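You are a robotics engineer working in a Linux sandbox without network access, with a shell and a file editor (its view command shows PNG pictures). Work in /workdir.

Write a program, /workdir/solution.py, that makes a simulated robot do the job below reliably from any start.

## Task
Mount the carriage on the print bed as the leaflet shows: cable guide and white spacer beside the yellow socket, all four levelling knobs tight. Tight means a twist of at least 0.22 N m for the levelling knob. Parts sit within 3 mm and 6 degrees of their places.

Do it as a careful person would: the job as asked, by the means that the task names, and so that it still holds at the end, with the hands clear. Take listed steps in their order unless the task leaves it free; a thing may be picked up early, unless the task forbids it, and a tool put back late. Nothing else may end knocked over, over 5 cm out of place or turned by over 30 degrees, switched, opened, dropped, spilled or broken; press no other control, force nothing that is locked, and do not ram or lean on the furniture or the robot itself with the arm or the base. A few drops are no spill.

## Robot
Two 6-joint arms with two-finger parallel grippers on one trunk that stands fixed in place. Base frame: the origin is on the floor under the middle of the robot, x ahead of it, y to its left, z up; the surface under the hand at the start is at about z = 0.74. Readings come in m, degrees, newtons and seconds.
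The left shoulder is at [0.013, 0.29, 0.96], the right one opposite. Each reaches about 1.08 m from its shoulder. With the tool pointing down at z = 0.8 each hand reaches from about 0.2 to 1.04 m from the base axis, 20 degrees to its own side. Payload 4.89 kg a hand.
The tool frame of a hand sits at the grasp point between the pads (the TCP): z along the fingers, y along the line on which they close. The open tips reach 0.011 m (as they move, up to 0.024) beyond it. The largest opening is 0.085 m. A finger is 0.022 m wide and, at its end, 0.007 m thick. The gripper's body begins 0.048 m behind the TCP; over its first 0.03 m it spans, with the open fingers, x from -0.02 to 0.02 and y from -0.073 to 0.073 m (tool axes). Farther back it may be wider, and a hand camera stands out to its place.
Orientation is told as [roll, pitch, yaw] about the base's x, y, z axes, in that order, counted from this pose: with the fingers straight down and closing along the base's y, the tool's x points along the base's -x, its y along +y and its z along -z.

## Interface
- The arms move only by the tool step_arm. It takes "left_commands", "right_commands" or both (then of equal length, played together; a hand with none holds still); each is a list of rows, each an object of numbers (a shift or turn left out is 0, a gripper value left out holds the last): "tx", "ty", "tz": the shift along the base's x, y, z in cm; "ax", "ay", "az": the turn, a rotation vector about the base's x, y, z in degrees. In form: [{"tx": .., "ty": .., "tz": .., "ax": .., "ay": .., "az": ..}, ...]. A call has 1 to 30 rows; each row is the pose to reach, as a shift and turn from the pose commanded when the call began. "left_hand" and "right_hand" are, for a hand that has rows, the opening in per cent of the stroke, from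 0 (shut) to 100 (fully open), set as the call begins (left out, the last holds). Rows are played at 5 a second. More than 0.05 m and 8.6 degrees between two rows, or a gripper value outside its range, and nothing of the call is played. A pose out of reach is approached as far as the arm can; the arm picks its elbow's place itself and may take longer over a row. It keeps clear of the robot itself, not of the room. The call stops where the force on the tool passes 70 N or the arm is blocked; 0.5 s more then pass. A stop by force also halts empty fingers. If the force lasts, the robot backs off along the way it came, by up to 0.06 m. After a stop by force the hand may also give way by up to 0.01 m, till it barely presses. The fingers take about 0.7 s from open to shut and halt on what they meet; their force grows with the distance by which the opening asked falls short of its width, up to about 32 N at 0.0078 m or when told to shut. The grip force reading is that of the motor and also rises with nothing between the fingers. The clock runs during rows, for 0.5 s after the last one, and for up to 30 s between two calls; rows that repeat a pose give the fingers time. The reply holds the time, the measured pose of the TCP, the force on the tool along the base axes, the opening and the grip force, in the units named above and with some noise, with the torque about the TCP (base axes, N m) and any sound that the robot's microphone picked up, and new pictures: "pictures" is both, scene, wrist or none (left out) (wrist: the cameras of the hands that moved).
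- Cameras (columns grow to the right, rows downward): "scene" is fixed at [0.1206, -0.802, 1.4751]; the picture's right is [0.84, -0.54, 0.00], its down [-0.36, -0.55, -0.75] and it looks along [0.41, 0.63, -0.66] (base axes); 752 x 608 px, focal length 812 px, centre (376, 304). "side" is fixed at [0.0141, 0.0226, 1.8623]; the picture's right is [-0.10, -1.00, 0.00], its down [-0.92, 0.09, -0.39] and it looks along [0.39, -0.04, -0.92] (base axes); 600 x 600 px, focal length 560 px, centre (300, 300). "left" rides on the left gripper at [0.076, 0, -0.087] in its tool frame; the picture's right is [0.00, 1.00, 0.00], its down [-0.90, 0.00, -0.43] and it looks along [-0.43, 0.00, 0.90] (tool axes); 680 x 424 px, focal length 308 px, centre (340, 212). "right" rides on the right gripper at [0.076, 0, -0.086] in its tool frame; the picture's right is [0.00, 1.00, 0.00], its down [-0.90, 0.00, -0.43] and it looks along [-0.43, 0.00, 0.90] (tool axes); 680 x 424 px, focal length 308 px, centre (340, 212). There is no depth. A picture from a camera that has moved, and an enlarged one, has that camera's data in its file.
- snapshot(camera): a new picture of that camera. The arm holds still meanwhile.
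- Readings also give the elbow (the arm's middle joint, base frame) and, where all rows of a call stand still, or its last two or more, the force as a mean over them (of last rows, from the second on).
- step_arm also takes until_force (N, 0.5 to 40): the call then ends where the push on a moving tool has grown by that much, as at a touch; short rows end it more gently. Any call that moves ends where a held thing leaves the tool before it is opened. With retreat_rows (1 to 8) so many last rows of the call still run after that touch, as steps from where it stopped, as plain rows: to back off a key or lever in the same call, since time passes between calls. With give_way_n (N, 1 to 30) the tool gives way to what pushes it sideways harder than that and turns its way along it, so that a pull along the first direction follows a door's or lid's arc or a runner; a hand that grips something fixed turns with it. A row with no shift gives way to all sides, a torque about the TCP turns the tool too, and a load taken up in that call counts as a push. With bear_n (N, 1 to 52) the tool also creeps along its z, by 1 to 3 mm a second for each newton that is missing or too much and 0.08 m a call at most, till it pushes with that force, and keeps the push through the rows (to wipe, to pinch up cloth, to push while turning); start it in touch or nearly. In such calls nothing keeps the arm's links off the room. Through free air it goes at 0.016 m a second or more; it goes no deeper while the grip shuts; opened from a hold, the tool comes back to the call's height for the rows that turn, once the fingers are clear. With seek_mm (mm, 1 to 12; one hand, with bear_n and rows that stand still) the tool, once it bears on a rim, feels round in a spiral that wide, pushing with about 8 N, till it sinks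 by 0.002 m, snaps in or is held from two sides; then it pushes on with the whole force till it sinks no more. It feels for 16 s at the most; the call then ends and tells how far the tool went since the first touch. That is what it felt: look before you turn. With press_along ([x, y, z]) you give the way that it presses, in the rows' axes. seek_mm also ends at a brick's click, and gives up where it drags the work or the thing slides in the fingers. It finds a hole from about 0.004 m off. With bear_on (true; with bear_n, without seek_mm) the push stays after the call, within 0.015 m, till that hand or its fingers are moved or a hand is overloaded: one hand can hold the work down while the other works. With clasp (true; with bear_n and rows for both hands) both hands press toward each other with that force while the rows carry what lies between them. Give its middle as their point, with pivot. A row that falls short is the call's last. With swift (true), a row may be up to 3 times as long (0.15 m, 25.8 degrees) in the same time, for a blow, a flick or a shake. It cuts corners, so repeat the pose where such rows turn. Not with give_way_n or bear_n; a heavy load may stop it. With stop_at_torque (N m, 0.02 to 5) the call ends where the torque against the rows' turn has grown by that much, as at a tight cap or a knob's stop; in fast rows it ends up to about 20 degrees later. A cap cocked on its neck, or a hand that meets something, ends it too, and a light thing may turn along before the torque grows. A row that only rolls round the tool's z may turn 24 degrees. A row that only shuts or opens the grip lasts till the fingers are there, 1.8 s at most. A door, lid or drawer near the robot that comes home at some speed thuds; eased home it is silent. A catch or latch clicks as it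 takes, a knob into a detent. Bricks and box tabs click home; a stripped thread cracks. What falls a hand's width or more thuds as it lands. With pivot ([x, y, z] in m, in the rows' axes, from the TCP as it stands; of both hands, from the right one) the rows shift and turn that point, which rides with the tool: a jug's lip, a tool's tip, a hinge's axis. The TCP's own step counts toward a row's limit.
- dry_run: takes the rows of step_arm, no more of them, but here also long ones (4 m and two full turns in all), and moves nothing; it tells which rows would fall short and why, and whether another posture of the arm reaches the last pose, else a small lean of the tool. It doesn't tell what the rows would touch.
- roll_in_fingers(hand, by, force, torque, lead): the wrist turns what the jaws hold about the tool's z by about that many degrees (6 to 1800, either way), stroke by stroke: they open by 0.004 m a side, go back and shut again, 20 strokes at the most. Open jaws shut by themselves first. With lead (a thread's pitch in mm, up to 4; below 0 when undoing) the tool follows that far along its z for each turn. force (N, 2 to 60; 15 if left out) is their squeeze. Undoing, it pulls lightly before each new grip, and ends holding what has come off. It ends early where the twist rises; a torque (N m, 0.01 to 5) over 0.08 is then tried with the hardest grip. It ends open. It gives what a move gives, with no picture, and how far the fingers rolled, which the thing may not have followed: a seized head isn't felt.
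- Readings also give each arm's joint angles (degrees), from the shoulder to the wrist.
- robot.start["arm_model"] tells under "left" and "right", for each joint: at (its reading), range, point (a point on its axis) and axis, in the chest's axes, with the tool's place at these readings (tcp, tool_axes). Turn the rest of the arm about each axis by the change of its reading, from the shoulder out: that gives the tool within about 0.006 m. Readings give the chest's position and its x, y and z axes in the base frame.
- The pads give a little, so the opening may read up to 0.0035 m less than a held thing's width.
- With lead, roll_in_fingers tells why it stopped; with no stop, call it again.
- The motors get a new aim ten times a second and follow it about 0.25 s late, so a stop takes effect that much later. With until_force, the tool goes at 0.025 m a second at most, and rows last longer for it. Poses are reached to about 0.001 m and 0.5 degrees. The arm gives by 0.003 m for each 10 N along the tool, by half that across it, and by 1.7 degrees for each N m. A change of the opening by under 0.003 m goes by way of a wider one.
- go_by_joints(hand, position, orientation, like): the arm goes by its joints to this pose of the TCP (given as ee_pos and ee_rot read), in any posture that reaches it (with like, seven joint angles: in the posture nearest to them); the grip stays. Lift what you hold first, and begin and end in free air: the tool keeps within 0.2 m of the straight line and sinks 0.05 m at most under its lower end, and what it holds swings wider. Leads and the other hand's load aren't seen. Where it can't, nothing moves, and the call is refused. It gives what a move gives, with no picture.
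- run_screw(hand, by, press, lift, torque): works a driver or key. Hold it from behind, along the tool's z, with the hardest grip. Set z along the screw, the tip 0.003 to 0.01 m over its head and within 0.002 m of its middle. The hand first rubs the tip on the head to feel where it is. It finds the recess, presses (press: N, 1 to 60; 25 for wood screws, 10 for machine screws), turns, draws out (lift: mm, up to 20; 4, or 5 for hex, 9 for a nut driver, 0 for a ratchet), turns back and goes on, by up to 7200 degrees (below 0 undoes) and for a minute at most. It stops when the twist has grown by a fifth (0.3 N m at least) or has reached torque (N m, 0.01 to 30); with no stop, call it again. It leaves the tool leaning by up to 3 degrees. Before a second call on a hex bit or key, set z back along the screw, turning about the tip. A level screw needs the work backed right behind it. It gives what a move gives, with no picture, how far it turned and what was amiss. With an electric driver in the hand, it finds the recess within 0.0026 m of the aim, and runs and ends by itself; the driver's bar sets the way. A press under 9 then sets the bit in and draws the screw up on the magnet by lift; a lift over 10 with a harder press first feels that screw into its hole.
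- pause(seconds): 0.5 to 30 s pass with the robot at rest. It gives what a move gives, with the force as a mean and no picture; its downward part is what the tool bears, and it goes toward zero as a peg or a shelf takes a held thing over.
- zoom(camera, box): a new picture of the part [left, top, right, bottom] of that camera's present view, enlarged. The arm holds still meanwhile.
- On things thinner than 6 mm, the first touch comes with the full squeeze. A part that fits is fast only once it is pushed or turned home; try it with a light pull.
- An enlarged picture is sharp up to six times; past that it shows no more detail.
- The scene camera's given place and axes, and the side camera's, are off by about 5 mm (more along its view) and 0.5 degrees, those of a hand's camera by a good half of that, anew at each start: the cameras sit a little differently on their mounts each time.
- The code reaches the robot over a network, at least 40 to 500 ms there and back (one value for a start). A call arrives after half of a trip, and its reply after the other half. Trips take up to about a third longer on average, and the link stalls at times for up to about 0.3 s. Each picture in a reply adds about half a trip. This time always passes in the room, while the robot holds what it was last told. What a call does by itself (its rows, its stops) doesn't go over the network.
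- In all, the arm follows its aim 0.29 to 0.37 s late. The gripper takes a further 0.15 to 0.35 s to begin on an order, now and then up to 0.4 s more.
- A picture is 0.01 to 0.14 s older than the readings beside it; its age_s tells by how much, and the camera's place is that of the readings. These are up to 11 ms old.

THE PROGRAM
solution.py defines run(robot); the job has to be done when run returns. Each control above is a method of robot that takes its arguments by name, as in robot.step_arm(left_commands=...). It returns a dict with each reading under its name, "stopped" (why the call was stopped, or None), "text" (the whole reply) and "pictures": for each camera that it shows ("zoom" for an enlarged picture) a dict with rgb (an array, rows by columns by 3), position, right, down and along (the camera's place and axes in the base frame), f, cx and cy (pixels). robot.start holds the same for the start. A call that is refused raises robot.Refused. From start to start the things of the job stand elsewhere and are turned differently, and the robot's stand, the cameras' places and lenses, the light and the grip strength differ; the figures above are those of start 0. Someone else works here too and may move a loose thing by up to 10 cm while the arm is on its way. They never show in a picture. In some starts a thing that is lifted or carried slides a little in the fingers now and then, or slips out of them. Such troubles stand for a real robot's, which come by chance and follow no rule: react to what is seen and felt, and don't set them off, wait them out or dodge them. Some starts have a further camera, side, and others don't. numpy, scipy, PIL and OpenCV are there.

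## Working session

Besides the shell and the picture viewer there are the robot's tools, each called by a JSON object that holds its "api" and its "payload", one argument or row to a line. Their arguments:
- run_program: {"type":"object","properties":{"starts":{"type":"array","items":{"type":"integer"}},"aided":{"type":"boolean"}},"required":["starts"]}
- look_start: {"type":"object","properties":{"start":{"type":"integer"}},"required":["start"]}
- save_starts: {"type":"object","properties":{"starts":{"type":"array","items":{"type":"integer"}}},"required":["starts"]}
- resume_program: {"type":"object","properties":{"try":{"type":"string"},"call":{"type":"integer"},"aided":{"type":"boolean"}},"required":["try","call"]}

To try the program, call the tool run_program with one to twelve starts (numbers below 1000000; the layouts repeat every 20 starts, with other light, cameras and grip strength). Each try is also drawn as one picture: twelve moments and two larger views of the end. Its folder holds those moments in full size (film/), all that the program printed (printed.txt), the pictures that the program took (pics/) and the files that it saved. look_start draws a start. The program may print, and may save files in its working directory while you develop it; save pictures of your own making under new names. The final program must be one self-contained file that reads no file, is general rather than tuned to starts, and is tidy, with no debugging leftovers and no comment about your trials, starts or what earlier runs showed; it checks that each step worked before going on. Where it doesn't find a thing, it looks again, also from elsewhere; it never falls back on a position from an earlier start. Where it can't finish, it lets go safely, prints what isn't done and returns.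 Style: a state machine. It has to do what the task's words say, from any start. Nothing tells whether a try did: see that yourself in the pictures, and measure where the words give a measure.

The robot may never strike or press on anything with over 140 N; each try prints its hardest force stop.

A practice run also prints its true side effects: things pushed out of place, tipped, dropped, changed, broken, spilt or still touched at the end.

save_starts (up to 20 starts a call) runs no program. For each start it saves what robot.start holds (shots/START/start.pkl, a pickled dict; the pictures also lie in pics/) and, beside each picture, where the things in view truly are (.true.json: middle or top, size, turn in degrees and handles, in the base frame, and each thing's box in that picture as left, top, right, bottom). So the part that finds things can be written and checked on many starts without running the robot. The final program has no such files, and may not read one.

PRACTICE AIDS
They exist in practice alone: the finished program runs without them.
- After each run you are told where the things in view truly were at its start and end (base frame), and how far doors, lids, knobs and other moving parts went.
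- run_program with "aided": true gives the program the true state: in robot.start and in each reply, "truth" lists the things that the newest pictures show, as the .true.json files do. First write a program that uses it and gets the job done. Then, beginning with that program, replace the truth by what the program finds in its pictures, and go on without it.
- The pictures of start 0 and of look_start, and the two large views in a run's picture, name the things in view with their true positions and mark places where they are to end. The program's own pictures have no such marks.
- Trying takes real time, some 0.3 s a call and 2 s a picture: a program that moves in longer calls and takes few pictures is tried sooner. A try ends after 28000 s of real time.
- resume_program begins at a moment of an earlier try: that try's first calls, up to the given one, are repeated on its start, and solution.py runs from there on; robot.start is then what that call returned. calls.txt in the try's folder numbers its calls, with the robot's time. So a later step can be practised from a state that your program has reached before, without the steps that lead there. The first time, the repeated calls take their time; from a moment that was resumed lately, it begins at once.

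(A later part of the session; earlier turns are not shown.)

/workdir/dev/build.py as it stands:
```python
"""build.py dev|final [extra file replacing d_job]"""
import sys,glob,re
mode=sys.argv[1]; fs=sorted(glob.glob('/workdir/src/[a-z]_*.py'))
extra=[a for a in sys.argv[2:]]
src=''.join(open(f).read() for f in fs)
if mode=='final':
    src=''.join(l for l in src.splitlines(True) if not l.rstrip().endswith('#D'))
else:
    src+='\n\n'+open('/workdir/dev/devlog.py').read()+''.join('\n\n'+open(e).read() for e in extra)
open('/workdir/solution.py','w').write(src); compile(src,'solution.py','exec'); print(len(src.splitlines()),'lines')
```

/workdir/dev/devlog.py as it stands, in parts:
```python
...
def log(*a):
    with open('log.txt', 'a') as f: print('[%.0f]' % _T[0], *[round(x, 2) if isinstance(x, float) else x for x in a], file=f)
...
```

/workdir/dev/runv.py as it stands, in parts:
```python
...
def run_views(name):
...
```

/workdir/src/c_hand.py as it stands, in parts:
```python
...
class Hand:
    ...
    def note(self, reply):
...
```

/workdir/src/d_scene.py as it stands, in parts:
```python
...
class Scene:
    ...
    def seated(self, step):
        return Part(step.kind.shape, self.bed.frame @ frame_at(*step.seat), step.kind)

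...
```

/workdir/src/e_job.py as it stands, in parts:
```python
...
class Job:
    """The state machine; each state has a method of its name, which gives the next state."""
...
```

{"api": "run_program", "payload": {
  "starts": [0,5,7],
  "aided": true
}}

```text
start 0: the program ran to its end; ended at 1077 s after 588 calls; force stops 0; side effects: none; picture: runs/017_start0/film.png
truly, at the start (base frame, m): heated print bed middle [0.417, 0.076, 0.761], turned -89.0 degrees; cable guide middle [0.487, -0.343, 0.751], turned -97.0 degrees; short spacer middle [0.436, -0.369, 0.751], turned -72.0 degrees; tall spacer middle [0.535, -0.167, 0.753], turned -80.0 degrees; tall spacer middle [0.483, -0.278, 0.753], turned -42.0 degrees; tall spacer middle [0.364, -0.367, 0.753], turned 87.0 degrees; bed carriage middle [0.439, 0.365, 0.755], turned -93.0 degrees; levelling knob middle [0.389, -0.159, 0.751], turned -21.0 degrees; levelling knob middle [0.341, -0.219, 0.751], turned -60.0 degrees; levelling knob middle [0.465, -0.188, 0.751], turned 70.0 degrees; levelling knob middle [0.429, -0.261, 0.751], turned -97.0 degrees; print bed leaflet middle [0.69, -0.039, 0.873], turned -94.0 degrees; print bed fittings tray middle [0.424, -0.265, 0.746], turned -97.0 degrees; print bed parts tray middle [0.439, 0.365, 0.746], turned -93.0 degrees
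truly, at the end (base frame, m): heated print bed middle [0.414, 0.074, 0.761], turned -90.0 degrees; cable guide middle [0.505, 0.155, 0.754], turned -90.0 degrees; short spacer middle [0.493, 0.155, 0.757], turned 32.0 degrees; tall spacer middle [0.493, -0.006, 0.756], turned -82.0 degrees; tall spacer middle [0.333, 0.155, 0.756], turned -42.0 degrees; tall spacer middle [0.333, -0.006, 0.756], turned 89.0 degrees; bed carriage middle [0.414, 0.074, 0.776], turned -90.0 degrees; levelling knob middle [0.493, 0.154, 0.776], turned -115.0 degrees; levelling knob middle [0.334, -0.006, 0.776], turned -122.0 degrees; levelling knob middle [0.494, -0.006, 0.776], turned -10.0 degrees; levelling knob middle [0.333, 0.154, 0.776], turned -139.0 degrees; print bed parts tray middle [0.439, 0.365, 0.746], turned -93.0 degrees
The last look did not confirm the cable guide at (-80, 80) mm on the bed
The carriage is mounted and all four knobs are tight.

start 5: the program ran to its end; ended at 1142 s after 592 calls; force stops 0; side effects: none; picture: runs/017_start5/film.png
truly, at the start (base frame, m): heated print bed middle [0.634, 0.014, 0.761], turned -80.0 degrees; cable guide middle [0.685, -0.382, 0.751], turned -90.0 degrees; short spacer middle [0.639, -0.353, 0.751], turned 9.0 degrees; tall spacer middle [0.688, -0.146, 0.749], turned -136.0 degrees; tall spacer middle [0.698, -0.292, 0.753], turned -90.0 degrees; tall spacer middle [0.569, -0.404, 0.753], turned 65.0 degrees; bed carriage middle [0.63, 0.313, 0.755], turned -93.0 degrees; levelling knob middle [0.544, -0.212, 0.751], turned -110.0 degrees; levelling knob middle [0.512, -0.3, 0.751], turned 180.0 degrees; levelling knob middle [0.619, -0.236, 0.751], turned -90.0 degrees; levelling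 knob middle [0.618, -0.306, 0.751], turned -90.0 degrees; print bed parts tray middle [0.63, 0.313, 0.746], turned -93.0 degrees; print bed fittings tray middle [0.613, -0.311, 0.746], turned -90.0 degrees; print bed leaflet middle [0.891, 0.004, 0.873], turned -89.0 degrees
truly, at the end (base frame, m): heated print bed middle [0.634, 0.012, 0.761], turned -80.0 degrees; cable guide middle [0.71, 0.105, 0.754], turned -80.0 degrees; short spacer middle [0.699, 0.104, 0.757], turned 31.0 degrees; tall spacer middle [0.726, -0.054, 0.756], turned -141.0 degrees; tall spacer middle [0.541, 0.077, 0.756], turned -96.0 degrees; tall spacer middle [0.568, -0.08, 0.756], turned 62.0 degrees; bed carriage middle [0.633, 0.012, 0.776], turned -81.0 degrees; levelling knob middle [0.568, -0.08, 0.776], turned -178.0 degrees; levelling knob middle [0.542, 0.077, 0.776], turned 143.0 degrees; levelling knob middle [0.699, 0.104, 0.776], turned -115.0 degrees; levelling knob middle [0.726, -0.054, 0.776], turned -169.0 degrees
Trouble in GRASP: the white spacer is not where it was
Trouble in CARRY: the part slipped out of the fingers
The carriage is mounted and all four knobs are tight.

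start 7: the program ran to its end; ended at 1344 s after 626 calls; force stops 0; side effects: none; picture: runs/017_start7/film.png
truly, at the start (base frame, m): heated print bed middle [0.398, 0.083, 0.761], turned -1.0 degrees; cable guide middle [0.65, -0.317, 0.747], turned 53.0 degrees; short spacer middle [0.407, -0.299, 0.751], turned -25.0 degrees; tall spacer middle [0.464, -0.116, 0.753], turned -5.0 degrees; tall spacer middle [0.652, -0.13, 0.749], turned -46.0 degrees; tall spacer middle [0.319, -0.241, 0.753], turned -54.0 degrees; bed carriage middle [0.43, 0.428, 0.755], turned -93.0 degrees; levelling knob middle [0.348, -0.096, 0.751], turned -150.0 degrees; levelling knob middle [0.351, -0.182, 0.751], turned -90.0 degrees; levelling knob middle [0.41, -0.097, 0.751], turned 87.0 degrees; levelling knob middle [0.414, -0.203, 0.751], turned 79.0 degrees; print bed leaflet middle [0.725, 0.116, 0.873], turned -90.0 degrees; print bed fittings tray middle [0.421, -0.187, 0.746], turned -90.0 degrees; print bed parts tray middle [0.43, 0.428, 0.746], turned -93.0 degrees
truly, at the end (base frame, m): heated print bed middle [0.399, 0.075, 0.761], turned -1.0 degrees; cable guide middle [0.321, 0.168, 0.754], turned -2.0 degrees; short spacer middle [0.32, 0.157, 0.757], turned 171.0 degrees; tall spacer middle [0.48, 0.155, 0.756], turned -7.0 degrees; tall spacer middle [0.478, -0.006, 0.756], turned -50.0 degrees; tall spacer middle [0.318, -0.003, 0.756], turned -60.0 degrees; bed carriage middle [0.399, 0.075, 0.776], turned 179.0 degrees; levelling knob middle [0.32, 0.156, 0.776], turned 87.0 degrees; levelling knob middle [0.48, 0.154, 0.776], turned -126.0 degrees; levelling knob middle [0.478, -0.006, 0.776], turned 25.0 degrees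; levelling knob middle [0.318, -0.004, 0.776], turned 36.0 degrees; print bed parts tray middle [0.43, 0.428, 0.746], turned -93.0 degrees
Trouble in GRASP: the orange spacer is not where it was
Trouble in CHECK: the orange spacer at (-80, -80) mm on the bed is not in its place
The carriage is mounted and all four knobs are tight.
```

```bash
cd /workdir && grep -v "trays\|   seen\|PIC\|viewpoints" runs/017_start7/log.txt | awk '/STATE TIGHTEN/{c++} c==1' | sed 's/ mm on the bed//; s/  */ /g; s/stopped in row//; s/(right hand)//' | cut -c1-190 | head -60; for s in 0 5 7; do echo == $s; grep "pull\|\] bed [0-9]\|sweep\|in place" runs/017_start$s/log.txt | awk '/sweep/{c++} c>=1' | sed 's/ mm on the bed//; s/  */ /g' | cut -c1-150; done
```

```text
[605] STATE TIGHTEN the levelling knob at (-80, 80)
[611] bed 106 46 [-0.35 0.2 0. -0.01]
[611] dry [318.87 157.79 819.27 197.74 0. 0. ] (row 4: joint 6 at its end (1 is at the shoulder); short by 0.002 m and 40.0 degrees; another posture of the a
[611] dry [318.87 157.79 819.27 197.74 0. 0. ] (row 5: joint 6 at its end (1 is at the shoulder); short by 0.002 m and 40.0 degrees; another posture of the a
[611] dry [318.87 157.79 819.27 197.74 0. 0. ] (row 5: the arm would meet the other arm; short by 0.005 m and 118.0 degrees; another posture of the arm reach
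[611] dry [318.87 157.79 819.27 197.74 0. 0. ] (row 5: joint 6 at its end (1 is at the shoulder); short by 0.002 m and 35.0 degrees; another posture of the a
[611] dry [318.87 157.79 819.27 197.74 0. 0. ] (row 2: the arm would meet the other arm; short by 0.026 m and 0.0 degrees; another posture of the arm reaches
[611] dry [318.87 157.79 819.27 197.74 0. 0. ] (row 5: joint 6 at its end (1 is at the shoulder); short by 0.002 m and 40.0 degrees; another posture of the a
[611] dry [318.87 157.79 819.27 197.74 0. 0. ] (row 5: joint 6 at its end (1 is at the shoulder); short by 0.002 m and 49.0 degrees; another posture of the a
[611] dry [318.87 157.79 819.27 197.74 0. 0. ] (row 5: joint 6 at its end (1 is at the shoulder); short by 0.002 m and 40.0 degrees; another posture of the a
[611] dry [318.87 157.79 819.27 197.74 0. 0. ] (row 2: the arm would meet the other arm; short by 0.005 m and 0.0 degrees; another posture of the arm reaches
[611] dry [318.87 157.79 819.27 197.74 0. 0. ] (row 4: joint 6 at its end (1 is at the shoulder); short by 0.002 m and 40.0 degrees; another posture of the a
[611] dry [318.87 157.79 819.27 197.74 0. 0. ] (row 5: joint 6 at its end (1 is at the shoulder); short by 0.002 m and 40.0 degrees; another posture of the a
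[611] dry [318.87 157.79 819.27 197.74 0. 0. ] (row 5: the arm would meet the other arm; short by 0.005 m and 118.0 degrees; another posture of the arm reach
[611] dry [318.87 157.79 819.27 197.74 0. 0. ] (row 5: joint 6 at its end (1 is at the shoulder); short by 0.002 m and 35.0 degrees; another posture of the a
[611] dry [318.87 157.79 819.27 197.74 0. 0. ] (row 2: the arm would meet the other arm; short by 0.026 m and 0.0 degrees; another posture of the arm reaches
[611] dry [318.87 157.79 819.27 197.74 0. 0. ] (row 5: joint 6 at its end (1 is at the shoulder); short by 0.002 m and 40.0 degrees; another posture of the a
[611] dry [318.87 157.79 819.27 197.74 0. 0. ] (row 5: joint 6 at its end (1 is at the shoulder); short by 0.002 m and 49.0 degrees; another posture of the a
[611] dry [318.87 157.79 819.27 197.74 0. 0. ] (row 5: joint 6 at its end (1 is at the shoulder); short by 0.002 m and 40.0 degrees; another posture of the a
[611] dry [318.87 157.79 819.27 197.74 0. 0. ] (row 2: the arm would meet the other arm; short by 0.005 m and 0.0 degrees; another posture of the arm reaches
[611] sweep [318.87 157.79 794.47 173.74 0. 0. ] -90.26
[636] settle 1 0.45
[643] stroke 263.9 False [318. 157.4 797.8 -90.2 0. 0.1] 38.6 [-2.4 -4. 0.6] [-0.04 -0.03 0.06]
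[653] stroke 528.5 False [318.5 159.7 797.7 -90.6 0.2 -0.1] 39.5 [-2. 1.7 0.3] [ 0.05 -0.03 0.02]
[663] stroke 792.5 False [318.6 158.9 797.4 -90. 0. 0.1] 40.0 [-2. 1.5 1.1] [-0.03 -0.03 0.01]
[672] stroke 1056.2 False [318.4 159.1 796.2 -90.3 0.2 0.1] 39.8 [-2. 3.3 0.3] [ 0.07 -0.03 0.02]
[682] stroke 1320.1 False [318.4 158.2 795.3 -90.2 -0.1 0. ] 38.8 [-1.8 -2.5 1.2] [-0.03 -0.01 0.07]
[691] stroke 1585.2 False [318.6 159. 795.1 -91. 0.1 0. ] 39.2 [-1.1 1.8 0. ] [ 0.01 -0.05 0.01]
[701] stroke 1850.4 False [318.9 159.4 794.1 -90.8 0.1 0. ] 39.7 [-2. 3.3 0.7] [ 0.04 -0.02 0.07]
[711] stroke 2115.1 False [319. 158.8 793.6 -90.6 0. 0.3] 39.9 [-3. 1.9 0.1] [0.01 0.02 0.05]
[719] >>  10 : the torque grew by the amount asked
[719] stroke 2200.2 True [319. 157.4 794.8 89.2 0. 0.2] 40.0 [ 0.4 -0.1 0. ] [ 0.01 0.19 -0.1 ]
[733] >>  22 : the torque grew by the amount asked
[733] pull 39.0 1 39.0 26.2 [0.5 0.8 0.4] [-0.03 0.03 -0.21]
[743] >>  11 : the torque grew by the amount asked
[743] pull 11.1 2 38.7 25.1 [-0.6 -1.7 0.3] [ 0.17 0.07 -0.33]
[750] bed 70 25 [ 0.16 -0.2 0. -0.19]
[750] in place the levelling knob at (-80, 80) [-0.51 0.13 0. 0. ] 0.34
[750] STATE CHOOSE the levelling knob at (80, -80)
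[750] STATE APPROACH the levelling knob at (80, -80)
[750] dry [410.82 -96.91 769.54 -60. 0. 0. ] (row 4: joint 6 at its end (1 is at the shoulder); short by 0.032 m and 95.0 degrees; another posture of the a
[750] dry [410.82 -96.91 769.54 -60. 0. 0. ] (row 5: joint 6 at its end (1 is at the shoulder); short by 0.032 m and 95.0 degrees; another posture of the a
[750] dry [410.82 -96.91 769.54 -60. 0. 0. ] (row 5: joint 6 at its end (1 is at the shoulder); short by 0.029 m and 89.0 degrees; another posture of the a
[750] dry [410.82 -96.91 769.54 -60. 0. 0. ] (row 5: joint 6 at its end (1 is at the shoulder); short by 0.034 m and 98.0 degrees; another posture of the a
[750] dry [410.82 -96.91 769.54 -60. 0. 0. ] (row 2: the arm would meet the other arm; short by 0.005 m and 0.0 degrees; another posture of the arm reaches
[750] dry [410.82 -96.91 769.54 -60. 0. 0. ] (row 5: joint 6 at its end (1 is at the shoulder); short by 0.031 m and 95.0 degrees; another posture of the a
[750] dry [410.82 -96.91 769.54 -60. 0. 0. ] (row 5: joint 6 at its end (1 is at the shoulder); short by 0.029 m and 88.0 degrees; another posture of the a
[750] dry [410.82 -96.91 769.54 -60. 0. 0. ] (row 5: joint 6 at its end (1 is at the shoulder); short by 0.032 m and 95.0 degrees; another posture of the a
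[750] dry [410.82 -96.91 769.54 -60. 0. 0. ] (row 5: joint 6 at its end (1 is at the shoulder); short by 0.028 m and 84.0 degrees; another posture of the a
[769] STATE GRASP the levelling knob at (80, -80)
[769] grasp [410.4 -96.72 769.54 60. 0. 0. ] 47.5
[775] still there [0.57 0.37 0. ] 0.39
[779] settle 2 0.41
[784] shut 40.1 [ 0.9 -0.48 0.16 0.1 -0.2 -0.2 ] 27.4
[784] STATE CARRY the levelling knob at (80, -80)
[789] bed 77 31 [0.34 0.62 0. 0.04]
[789] load [ -0. 0. -18.9 -0. ] steady [ 1. 0. -0.3 0.3] 0.43 slid [ 0.8 0. -0.1 0.5] 0.42 TRUE-was [-0.8 -0.1 1. ] 0
[789] STATE INSERT the levelling knob at (80, -80)
[798] settle 2 0.46
[801] >>  6 : touch
== 0
[403] sweep [495.89 156.65 794.64 186.34 0. 0. ] -101.66
[496] pull 43.6 1 38.8 31.3 [-1.1 -0.7 0.9] [ 0.18 -0.2 -0.12]
[504] pull 2.0 2 39.9 31.7 [-1.4 -1.4 1.9] [ 0.27 0.07 -0.36]
[510] bed 130 46 [ 0.17 0.07 0. -0.01]
[510] in place the levelling knob at (-80, 80) [-0.29 -0.04 0. -0. ] 0.4
[552] bed 128 55 [-0.21 -0.16 0. 0.07]
[562] in place the levelling knob at (80, -80) [-0.55 -0.72 0. -0. ] 0.36
[567] bed 118 53 [-0.79 -0. 0. -0.3 ]
[567] sweep [336.22 -4.6 794.64 160.95 0. 0. ] -103.05
[676] pull 44.9 0 39.7 31.5 [ 0.6 -0.1 0.3] [ 0.11 -0.16 0.29]
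[684] pull 1.7 1 39.4 31.6 [-0.9 -1. -0.5] [ 0.02 -0.04 -0.2 ]
[691] pull 1.3 2 38.9 31.1 [ 0.5 2. -0.4] [-0.21 0.11 -0.31]
[696] bed 137 36 [-1.07 -0.24 0. -0.08]
[696] in place the levelling knob at (80, -80) [-0.3 -0.19 0. 0. ] 0.39
[726] bed 48 0 [ 0. -0.21 0. 0.04]
[726] bed 48 0 [ 0. -0.21 0. 0.04]
[729] bed 85 42 [-0.1 -0.34 0. 0.04]
[740] in place the levelling knob at (80, 80) [0.12 0.31 0. 0. ] 0.36
[745] bed 80 34 [-0.02 -0.01 0. -0.05]
[745] sweep [494.9 -4.49 794.64 126.94 0. 0. ] -113.06
[870] pull 30.1 1 38.9 29.9 [ 2.4 1.8 -0.1] [ 0.14 -0.11 -0.21]
[878] pull 2.6 2 38.8 30.9 [ 0.8 1. -0.1] [-0.24 0.24 -0.36]
[885] bed 126 42 [-0.51 -0.52 0. -0.39]
[885] in place the levelling knob at (80, 80) [-0.35 0.23 0. 0. ] 0.32
[911] bed 128 53 [-0.11 0.15 0. 0.05]
[922] in place the levelling knob at (-80, -80) [0.29 0.01 0. 0. ] 0.37
[927] bed 136 52 [-0.31 -0.21 0. 0.06]
[927] sweep [333.81 154.77 794.64 172.5 0. 0. ] -91.5
[1037] pull 25.8 1 38.6 32.0 [ 1.7 1.1 -0.4] [-0.16 -0.03 -0.19]
[1044] pull 2.5 2 38.8 31.8 [-0.1 0.8 0.1] [ 0.09 -0.08 -0.17]
[1051] bed 71 34 [-0.54 -0.11 0. 0.2 ]
[1051] in place the levelling knob at (-80, -80) [-0.15 -0.05 0. -0. ] 0.38
[1060] bed 161 74 [-0.19 -0.24 0. -0.01]
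[1060] in place the cable guide at (-80, 80) [-0.72 -0.5 0. -0.6 ] 0.2
[1060] in place the carriage at (0, 0) [0.11 0.69 0. 0. ] 0.5
[1060] in place the levelling knob at (-80, 80) [-0.15 0.04 0. -0. ] 0.35
[1060] in place the levelling knob at (80, -80) [ 0.03 0.16 0. -0. ] 0.41
[1060] in place the levelling knob at (80, 80) [-0.02 0.17 0. -0. ] 0.36
[1060] in place the levelling knob at (-80, -80) [-0.12 0.08 0. -0. ] 0.37
[1066] bed 170 70 [ 0.08 -0.02 0. 0.04]
[1066] in place the cable guide at (-80, 80) [-0.29 -0.51 0. 0.14] 0.07
[1066] in place the carriage at (0, 0) [ 0.01 0.57 0. -0.1 ] 0.45
[1066] in place the levelling knob at (-80, 80) [-0.15 0.27 0. 0. ] 0.39
[1066] in place the levelling knob at (80, -80) [0.3 0.28 0. 0. ] 0.4
[1066] in place the levelling knob at (80, 80) [0.39 0.08 0. 0. ] 0.38
[1066] in place the levelling knob at (-80, -80) [-0.26 0.13 0. 0. ] 0.38
== 5
[517] sweep [701.32 104.55 794.82 174.05 0. 0. ] -113.95
[611] pull 36.1 1 39.2 24.0 [-0.8 0.7 1.2] [-0.03 0.05 -0.14]
[619] pull 3.6 2 38.7 24.3 [-1.5 -0.4 -0.1] [ 0.4 0.07 -0.34]
[625] bed 141 46 [-0.3 -0.02 0. -0.11]
[625] in place the levelling knob at (-80, 80) [-0.7 -0.34 0. 0. ] 0.38
[652] bed 92 25 [0.52 0.21 0. 0.07]
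[669] in place the levelling knob at (80, -80) [-0.06 0.38 0. -0. ] 0.35
[674] bed 104 26 [-0.1 -0.28 0. 0.06]
[674] sweep [569.45 -79.33 794.82 165.24 0. 0. ] -98.76
[771] pull 45.2 0 38.7 21.6 [-0.3 1.1 -0.2] [-0.02 0.02 0.17]
[780] pull 9.1 1 40.0 23.6 [-0.1 1.1 -0.4] [-0.21 0.1 -0.19]
[788] pull 1.2 2 38.8 23.1 [-0.4 0.2 1. ] [ 0.02 -0.02 -0.14]
[793] bed 61 1 [-0.21 -0.06 0. -0.2 ]
[793] bed 61 1 [-0.21 -0.06 0. -0.21]
[796] bed 96 38 [-0.63 -0.04 0. -0.03]
[796] in place the levelling knob at (80, -80) [-0.55 -0.25 0. -0. ] 0.37
[825] bed 83 35 [ 0.39 -0.27 0. -0.09]
[836] in place the levelling knob at (80, 80) [-0.97 0.46 0. -0. ] 0.41
[841] bed 80 35 [-0.12 0.91 0. 0.16]
[841] sweep [727.01 -52.72 794.82 138.78 0. 0. ] -125.22
[950] pull 24.6 1 39.4 23.7 [-1.2 2. 1.3] [ 0.05 -0.02 -0.18]
[958] pull 5.4 2 39.6 24.0 [ 0.5 1.1 -0.7] [-0.07 0.06 -0.24]
[964] bed 95 35 [-0.05 -0.68 0. -0.13]
[964] in place the levelling knob at (80, 80) [-0.41 -0.17 0. 0. ] 0.35
[992] bed 131 53 [ 0.18 -0.54 0. -0.04]
[1004] in place the levelling knob at (-80, -80) [ 0.11 -0.45 0. 0. ] 0.4
[1009] bed 132 52 [-0.63 0.05 0. 0.18]
[1009] sweep [542.6 77.93 794.82 178.84 0. 0. ] -109.16
[1105] pull 44.5 1 38.8 20.9 [ 1.5 2.2 -0.6] [-0.14 0.16 -0.13]
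[1115] pull 21.6 2 39.0 21.8 [-0.1 1.4 0.1] [ 0.34 0. -0.35]
[1121] bed 42 1 [-0.53 -0.22 0. 0.15]
[1121] bed 53 13 [-4.61 -0.9 0. 0.16]
[1124] bed 67 27 [-0.45 -0.37 0. 0.1 ]
[1124] in place the levelling knob at (-80, -80) [-0.3 -0.09 0. 0. ] 0.36
[1132] bed 161 73 [0.2 0.17 0. 0.02]
[1132] in place the cable guide at (-80, 80) [-0.05 -0.5 0. -0.2 ] 0.21
[1132] in place the carriage at (0, 0) [-0.25 -0.41 0. -0.38] 0.49
[1132] in place the levelling knob at (-80, 80) [-0.2 0.34 0. -0. ] 0.36
[1132] in place the levelling knob at (80, -80) [ 0.1 -0.02 0. -0. ] 0.41
[1132] in place the levelling knob at (80, 80) [ 0.21 0.11 0. -0. ] 0.38
[1132] in place the levelling knob at (-80, -80) [-0.26 -0.04 0. -0. ] 0.39
== 7
[611] sweep [318.87 157.79 794.47 173.74 0. 0. ] -90.26
[733] pull 39.0 1 39.0 26.2 [0.5 0.8 0.4] [-0.03 0.03 -0.21]
[743] pull 11.1 2 38.7 25.1 [-0.6 -1.7 0.3] [ 0.17 0.07 -0.33]
[750] bed 70 25 [ 0.16 -0.2 0. -0.19]
[750] in place the levelling knob at (-80, 80) [-0.51 0.13 0. 0. ] 0.34
[789] bed 77 31 [0.34 0.62 0. 0.04]
[804] in place the levelling knob at (80, -80) [ 0.5 -0.27 0. 0. ] 0.34
[810] bed 139 46 [ 0.51 -0.68 0. -0.12]
[810] sweep [479.67 -2.68 794.47 175.85 0. 0. ] -112.15
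[911] pull 44.5 0 38.7 27.4 [-2.7 -2.1 2.7] [ 0.11 -0.15 0.29]
[922] pull 13.2 1 38.5 28.3 [-0.6 -0.9 1.7] [-0.1 0.15 -0.31]
[932] pull 15.6 2 38.8 25.3 [ 1.5 1.5 -0.3] [-0.25 -0.07 -0.26]
[939] bed 100 30 [ 0.09 -1.19 0. -0.31]
[939] in place the levelling knob at (80, -80) [-0.43 0.26 0. 0. ] 0.36
[973] bed 77 35 [ 0.07 -0.12 0. -0.03]
[986] in place the levelling knob at (80, 80) [-0.18 0.18 0. -0. ] 0.36
[991] bed 79 35 [-0.11 -0.04 0. 0.17]
[991] sweep [480.55 155.73 794.47 163.1 0. 0. ] -100.9
[1115] pull 37.6 1 39.0 28.0 [1. 0.9 0.7] [-0.12 0.12 -0.31]
[1124] pull 6.4 2 38.9 25.4 [-1.5 -1. 0.6] [ 0.37 0.07 -0.27]
[1131] bed 91 31 [-0.19 -0.65 0. -0.43]
[1131] in place the levelling knob at (80, 80) [-0.33 0.35 0. 0. ] 0.35
[1165] bed 101 40 [ 0.74 -0.26 0. 0.02]
[1180] in place the levelling knob at (-80, -80) [ 0. -0.11 0. 0. ] 0.39
[1185] bed 106 46 [-0.26 -0.19 0. 0.02]
[1185] sweep [319.23 -3.76 794.47 162.35 0. 0. ] -101.65
[1303] pull 16.3 1 38.8 27.3 [-1.8 -0.8 1.7] [ 0.13 -0.02 -0.21]
[1315] pull 22.4 2 39.0 27.4 [-0.9 -0.6 0.9] [ 0.28 -0.17 -0.29]
[1322] bed 84 41 [-0.27 0.07 0. 0.05]
[1322] in place the levelling knob at (-80, -80) [-0.43 0.31 0. 0. ] 0.31
[1332] bed 161 73 [ 0.08 -0.01 0. -0.02]
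[1332] in place the cable guide at (-80, 80) [ 0.3 0.58 0. -1.23] 0.24
[1332] in place the carriage at (0, 0) [-0.12 -0.41 0. 0.11] 0.47
[1332] in place the levelling knob at (-80, 80) [-0.43 0.19 0. -0. ] 0.37
[1332] in place the levelling knob at (80, -80) [ 0.12 0.18 0. -0. ] 0.36
[1332] in place the levelling knob at (80, 80) [ 0.11 0.07 0. -0. ] 0.36
[1332] in place the levelling knob at (-80, -80) [-0.36 0.16 0. -0. ] 0.39
```

```bash
cd /workdir && awk '$2>=700 && $2<=752' runs/017_start7/calls.txt; ls runs/017_start7; cd dev; python - <<'E'
from runv import *
R=run_views('017_start7'); d=R[max(R)]
print([t for t in d['truth'] if 'knob' in t['name']][:1])
E
cat base.py
```

```text
361 701.0 s step_arm
362 705.9 s step_arm
363 710.9 s step_arm
364 715.7 s step_arm
365 719.1 s step_arm
366 722.4 s step_arm
367 725.0 s step_arm
368 733.3 s step_arm
369 734.9 s step_arm
370 737.3 s step_arm
371 739.7 s step_arm
372 743.2 s step_arm
373 744.8 s step_arm
374 746.0 s step_arm
375 747.9 s dry_run
376 749.8 s step_arm
377 750.3 s snapshot
378 751.1 s zoom
calls.txt
film
film.png
log.txt
pics
printed.txt
solution.py
views.pkl
[{'name': 'levelling knob', 'centre': [0.32, 0.156, 0.776], 'size': [0.04, 0.04, 0.015], 'yaw': 87.0, 'tilt': 0, 'foot_top_z': [0.769, 0.784]}]
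import numpy as np, cv2, pickle, time
from scipy.spatial.transform import Rotation as Rot
R0 = np.diag([-1.0, 1.0, -1.0])
def rpy2R(rpy):
    return Rot.from_euler('xyz', rpy, degrees=True).as_matrix() @ R0
def down(yaw): return rpy2R([0,0,yaw])
def odd(r):
    return [l for l in r['text'].split('\n') if not l.startswith(('left_','right_','chest','time','left joints','right joints'))]
class Arm:
    def __init__(s, robot, side):
        s.robot=robot; s.side=side; s.last=robot.start
        s.p=np.array(robot.start[side+'_ee_pos']); s.R=rpy2R(robot.start[side+'_ee_rot'])
    def pos(s): return np.array(s.last[s.side+'_ee_pos'])
    def rot(s): return rpy2R(s.last[s.side+'_ee_rot'])
    def sync(s,r):
        s.last=r; s.p=s.pos(); s.R=s.rot()
    def move(s, p=None, R=None, hand=None, step=0.04, ang=8.0, hold=1, **kw):
        p=s.p if p is None else np.array(p,float); R=s.R if R is None else R
        d=p-s.p; rv=Rot.from_matrix(R@s.R.T).as_rotvec(degrees=True)
        n=max(1,int(np.ceil(np.linalg.norm(d)/step)),int(np.ceil(np.linalg.norm(rv)/ang)))
        n=min(n,30-hold)
        rows=[]
        for i in list(range(1,n+1))+[n]*hold:
            f=i/n
            rows.append(dict(tx=d[0]*f*100,ty=d[1]*f*100,tz=d[2]*f*100,ax=rv[0]*f,ay=rv[1]*f,az=rv[2]*f))
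        a={s.side+'_commands':rows}
        if hand is not None: a[s.side+'_hand']=hand
        s.last=s.robot.step_arm(**a,**kw)
        if odd(s.last): print('   >>',odd(s.last))
        if s.last['stopped']:
            s.p=s.pos(); s.R=s.rot()
        else:
            s.p=p; s.R=R
            if np.linalg.norm(s.pos()-p)>0.01: raise RuntimeError('off '+s.last['text'])
        return s.last
def T(r,name):
    return [t for t in r['truth'] if t['name']==name]
```

```bash
cd /workdir && cp solution.py /tmp/keep.py && cat > solution.py <<'E'
import numpy as np
np.set_printoptions(precision=2, suppress=True)
def run(robot):
    def go(tag, rows, **kw):
        r = robot.step_arm(right_commands=[dict(az=a) for a in rows], pictures='wrist', **kw)
        k = [t['yaw'] for t in r['truth'] if 'knob' in t['name'] and abs(t['centre'][1] - 0.157) < 0.01]
        b = [(t['yaw'], t['centre'][:2]) for t in r['truth'] if 'heated' in t['name']]
        print(tag, 'yaw', r['right_ee_rot'][2], 'knob', k, 'Tz', r['right_ft_torque'][2], 'w', r['right_width'], b, r['stopped'] or '')
        return r
    go('open', [0])
    go('grip', [0], right_hand=0)
    go('still', [0] * 4)
    for i in range(3):
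        go('-8', [-2, -4, -6, -8, -8, -8])
    r = go('stop', list(-2.5 * np.arange(1, 19)), stop_at_torque=0.35)
    print(r['text'][-400:])
    go('still', [0] * 4)
    go('open', [0], right_hand=58)
    go('grip', [0], right_hand=0)
    r = go('stop', list(-2.5 * np.arange(1, 19)), stop_at_torque=0.35)
    go('open', [0], right_hand=58)
    go('grip', [0], right_hand=0)
    for i in range(3):
        go('-5', [-2.5, -5, -5, -5])
    go('open', [0], right_hand=58)
    go('grip', [0], right_hand=0)
    for i in range(8):
        go('+10', [2.5, 5, 7.5, 10, 10, 10])
E
```

```text
(no output)
```

{"api": "resume_program", "payload": {
  "try": "017_start7",
  "call": 366,
  "aided": true
}}

```text
start 7: the program ran to its end; ended at 804 s after 26 calls; force stops 0; side effects: none; picture: runs/018_start7/film.png
truly, at the start (base frame, m): heated print bed middle [0.398, 0.083, 0.761], turned -1.0 degrees; cable guide middle [0.65, -0.317, 0.747], turned 53.0 degrees; short spacer middle [0.407, -0.299, 0.751], turned -25.0 degrees; tall spacer middle [0.464, -0.116, 0.753], turned -5.0 degrees; tall spacer middle [0.652, -0.13, 0.749], turned -46.0 degrees; tall spacer middle [0.319, -0.241, 0.753], turned -54.0 degrees; bed carriage middle [0.43, 0.428, 0.755], turned -93.0 degrees; levelling knob middle [0.348, -0.096, 0.751], turned -150.0 degrees; levelling knob middle [0.351, -0.182, 0.751], turned -90.0 degrees; levelling knob middle [0.41, -0.097, 0.751], turned 87.0 degrees; levelling knob middle [0.414, -0.203, 0.751], turned 79.0 degrees; print bed leaflet middle [0.725, 0.116, 0.873], turned -90.0 degrees; print bed fittings tray middle [0.421, -0.187, 0.746], turned -90.0 degrees; print bed parts tray middle [0.43, 0.428, 0.746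], turned -93.0 degrees
truly, at the end (base frame, m): heated print bed middle [0.399, 0.076, 0.761], turned 1.0 degrees; cable guide middle [0.318, 0.168, 0.754], turned 0.0 degrees; short spacer middle [0.318, 0.155, 0.757], turned 172.0 degrees; tall spacer middle [0.464, -0.117, 0.753], turned -5.0 degrees; tall spacer middle [0.652, -0.13, 0.749], turned -46.0 degrees; tall spacer middle [0.385, -0.244, 0.753], turned -45.0 degrees; bed carriage middle [0.399, 0.075, 0.768], turned -179.0 degrees; levelling knob middle [0.348, -0.096, 0.751], turned -150.0 degrees; levelling knob middle [0.351, -0.182, 0.751], turned -90.0 degrees; levelling knob middle [0.41, -0.098, 0.751], turned 87.0 degrees; levelling knob middle [0.414, -0.204, 0.751], turned 79.0 degrees; print bed parts tray middle [0.43, 0.428, 0.746], turned -93.0 degrees; print bed fittings tray middle [0.421, -0.188, 0.746], turned -90.0 degrees; print bed leaflet middle [0.725, 0.116, 0.873], turned -90.0 degrees
open yaw -6.4 knob [] Tz 0.0 w 0.0499 [(1.0, [0.399, 0.076])] 
grip yaw -6.4 knob [] Tz 0.02 w 0.0001 [(1.0, [0.399, 0.076])] 
still yaw -6.4 knob [] Tz -0.01 w 0.0001 [(1.0, [0.399, 0.076])] 
-8 yaw -14.2 knob [] Tz -0.01 w 0.0001 [(1.0, [0.399, 0.076])] 
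-8 yaw -22.4 knob [] Tz -0.03 w 0.0001 [(1.0, [0.399, 0.076])] 
-8 yaw -30.1 knob [] Tz -0.03 w 0.0001 [(1.0, [0.399, 0.076])] 
stop yaw -75.4 knob [] Tz 0.0 w 0.0001 [(1.0, [0.399, 0.076])] 
ot: [-1.2, 0.5, -75.4]
right_ft_force: [-0.9, -0.5, 0.2]
right_ft_torque: [0.01, 0.0, 0.0]
right_width: 0.0001
right_grasp_force: 22.6
right_joint angles: [52.6, 31.7, 0.0, 99.9, 131.0, 88.8, 128.0]
right_elbow: [0.1886, -0.2375, 1.3221]
right joints allow a turn about the tool's z of: [40.0, -300.0]
chest position: [0.0, 0.0, 0.9601]
chest axes: [[1.0, 0.0, 0.0], [0.0, 1.0, 0.0], [0.0, 0.0, 1.0]]
still yaw -75.3 knob [] Tz 0.0 w 0.0001 [(1.0, [0.399, 0.076])] 
open yaw -75.3 knob [] Tz -0.02 w 0.0493 [(1.0, [0.399, 0.076])] 
grip yaw -75.3 knob [] Tz 0.01 w 0.0 [(1.0, [0.399, 0.076])] 
stop yaw -120.4 knob [] Tz -0.02 w 0.0 [(1.0, [0.399, 0.076])] 
open yaw -120.3 knob [] Tz 0.0 w 0.0497 [(1.0, [0.399, 0.076])] 
grip yaw -120.3 knob [] Tz 0.02 w 0.0 [(1.0, [0.399, 0.076])] 
-5 yaw -123.0 knob [] Tz -0.03 w 0.0 [(1.0, [0.399, 0.076])] 
-5 yaw -123.5 knob [] Tz 0.05 w 0.0 [(1.0, [0.399, 0.076])] 
-5 yaw -124.0 knob [] Tz 0.04 w 0.0 [(1.0, [0.399, 0.076])] 
open yaw -124.0 knob [] Tz 0.0 w 0.0502 [(1.0, [0.399, 0.076])] 
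grip yaw -124.0 knob [] Tz -0.02 w 0.0 [(1.0, [0.399, 0.076])] 
+10 yaw -114.0 knob [] Tz 0.0 w 0.0 [(1.0, [0.399, 0.076])] 
+10 yaw -103.8 knob [] Tz -0.03 w 0.0 [(1.0, [0.399, 0.076])] 
+10 yaw -93.9 knob [] Tz -0.01 w 0.0 [(1.0, [0.399, 0.076])] 
+10 yaw -83.8 knob [] Tz -0.02 w 0.0 [(1.0, [0.399, 0.076])] 
+10 yaw -73.8 knob [] Tz -0.01 w 0.0 [(1.0, [0.399, 0.076])] 
+10 yaw -63.7 knob [] Tz 0.02 w 0.0 [(1.0, [0.399, 0.076])] 
+10 yaw -54.0 knob [] Tz -0.01 w 0.0 [(1.0, [0.399, 0.076])] 
+10 yaw -44.0 knob [] Tz -0.01 w 0.0 [(1.0, [0.399, 0.076])]
```

```bash
cd /workdir && cat > dev/exp019.py <<'E'
def _pull(self):
    hand = self.hand; robot = self.robot; seat = self.scene.seated(self.step).middle
    def go(tag, rows, **kw):
        r = robot.step_arm(right_commands=[dict(az=float(a)) for a in rows], pictures='wrist', **kw)
        hand.note(r)
        k = [t['yaw'] for t in r['truth'] if 'knob' in t['name'] and norm(1000 * np.array(t['centre']) - seat) < 12]
        b = [(t['yaw'], t['centre'][:2]) for t in r['truth'] if 'heated' in t['name']]
        log('EXP', tag, 'yaw', r['right_ee_rot'][2], 'knob', k, 'Tz', r['right_ft_torque'][2], 'w', r['right_width'], b, 'STOP' if r['stopped'] else '')
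        return r
    n = len(self.tight)
    go('grip', [0], right_hand=0)
    if n % 2 == 0:
        for i in range(3): go('-8', [-2, -4, -6, -8, -8, -8])
    st = 2.5 if n < 2 else 1.5
    r = go('stop', list(-st * np.arange(1, 30)), stop_at_torque=0.35)
    go('open', [0], right_hand=58)
    go('grip', [0], right_hand=0)
    r = go('stop', list(-st * np.arange(1, 19)), stop_at_torque=0.35)
    go('open', [0], right_hand=58)
    go('grip', [0], right_hand=0)
    for i in range(3): go('-5', [-2.5, -5, -5, -5])
    go('open', [0], right_hand=58)
    if n % 2 == 1:
        go('grip', [0], right_hand=0)
        for i in range(7): go('+10', [2.5, 5, 7.5, 10, 10, 10])
        for i in range(7): go('-10', [-2.5, -5, -7.5, -10, -10, -10])
    return True
Job.pull_tight = _pull
E
python dev/build.py dev dev/exp019.py
```

```text
1562 lines
```

{"api": "run_program", "payload": {
  "starts": [0,5],
  "aided": true
}}

```text
start 0: the program ran to its end; ended at 1112 s after 627 calls; force stops 0; side effects: none; picture: runs/019_start0/film.png
truly, at the start (base frame, m): heated print bed middle [0.417, 0.076, 0.761], turned -89.0 degrees; cable guide middle [0.487, -0.343, 0.751], turned -97.0 degrees; short spacer middle [0.436, -0.369, 0.751], turned -72.0 degrees; tall spacer middle [0.535, -0.167, 0.753], turned -80.0 degrees; tall spacer middle [0.483, -0.278, 0.753], turned -42.0 degrees; tall spacer middle [0.364, -0.367, 0.753], turned 87.0 degrees; bed carriage middle [0.439, 0.365, 0.755], turned -93.0 degrees; levelling knob middle [0.389, -0.159, 0.751], turned -21.0 degrees; levelling knob middle [0.341, -0.219, 0.751], turned -60.0 degrees; levelling knob middle [0.465, -0.188, 0.751], turned 70.0 degrees; levelling knob middle [0.429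, -0.261, 0.751], turned -97.0 degrees; print bed leaflet middle [0.69, -0.039, 0.873], turned -94.0 degrees; print bed fittings tray middle [0.424, -0.265, 0.746], turned -97.0 degrees; print bed parts tray middle [0.439, 0.365, 0.746], turned -93.0 degrees
truly, at the end (base frame, m): heated print bed middle [0.414, 0.073, 0.761], turned -90.0 degrees; cable guide middle [0.505, 0.153, 0.754], turned -90.0 degrees; short spacer middle [0.493, 0.153, 0.757], turned -148.0 degrees; tall spacer middle [0.494, -0.007, 0.756], turned -80.0 degrees; tall spacer middle [0.333, 0.153, 0.756], turned -42.0 degrees; tall spacer middle [0.333, -0.007, 0.756], turned 89.0 degrees; bed carriage middle [0.414, 0.072, 0.776], turned -91.0 degrees; levelling knob middle [0.494, 0.152, 0.776], turned -137.0 degrees; levelling knob middle [0.334, -0.007, 0.776], turned -123.0 degrees; levelling knob middle [0.494, -0.008, 0.776], turned -38.0 degrees; levelling knob middle [0.334, 0.153, 0.776], turned -153.0 degrees; print bed parts tray middle [0.439, 0.365, 0.746], turned -93.0 degrees
The carriage is mounted and all four knobs are tight.

start 5: the program ran to its end; ended at 1080 s after 563 calls; force stops 0; side effects: none; picture: runs/019_start5/film.png
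truly, at the start (base frame, m): heated print bed middle [0.634, 0.014, 0.761], turned -80.0 degrees; cable guide middle [0.685, -0.382, 0.751], turned -90.0 degrees; short spacer middle [0.639, -0.353, 0.751], turned 9.0 degrees; tall spacer middle [0.688, -0.146, 0.749], turned -136.0 degrees; tall spacer middle [0.698, -0.292, 0.753], turned -90.0 degrees; tall spacer middle [0.569, -0.404, 0.753], turned 65.0 degrees; bed carriage middle [0.63, 0.313, 0.755], turned -93.0 degrees; levelling knob middle [0.544, -0.212, 0.751], turned -110.0 degrees; levelling knob middle [0.512, -0.3, 0.751], turned 180.0 degrees; levelling knob middle [0.619, -0.236, 0.751], turned -90.0 degrees; levelling knob middle [0.618, -0.306, 0.751], turned -90.0 degrees; print bed parts tray middle [0.63, 0.313, 0.746], turned -93.0 degrees; print bed fittings tray middle [0.613, -0.311, 0.746], turned -90.0 degrees; print bed leaflet middle [0.891, 0.004, 0.873], turned -89.0 degrees
truly, at the end (base frame, m): heated print bed middle [0.632, 0.01, 0.761], turned -81.0 degrees; cable guide middle [0.71, 0.103, 0.754], turned -81.0 degrees; short spacer middle [0.699, 0.102, 0.757], turned 20.0 degrees; tall spacer middle [0.722, -0.056, 0.756], turned -165.0 degrees; tall spacer middle [0.541, 0.077, 0.756], turned -118.0 degrees; tall spacer middle [0.565, -0.08, 0.756], turned 59.0 degrees; bed carriage middle [0.631, 0.01, 0.776], turned -81.0 degrees; levelling knob middle [0.565, -0.081, 0.776], turned 171.0 degrees; levelling knob middle [0.541, 0.077, 0.776], turned 149.0 degrees; levelling knob middle [0.699, 0.102, 0.776], turned -140.0 degrees; levelling knob middle [0.723, -0.056, 0.776], turned 168.0 degrees
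The last look did not confirm the cable guide at (-80, 80) mm on the bed
The carriage is mounted and all four knobs are tight.
```

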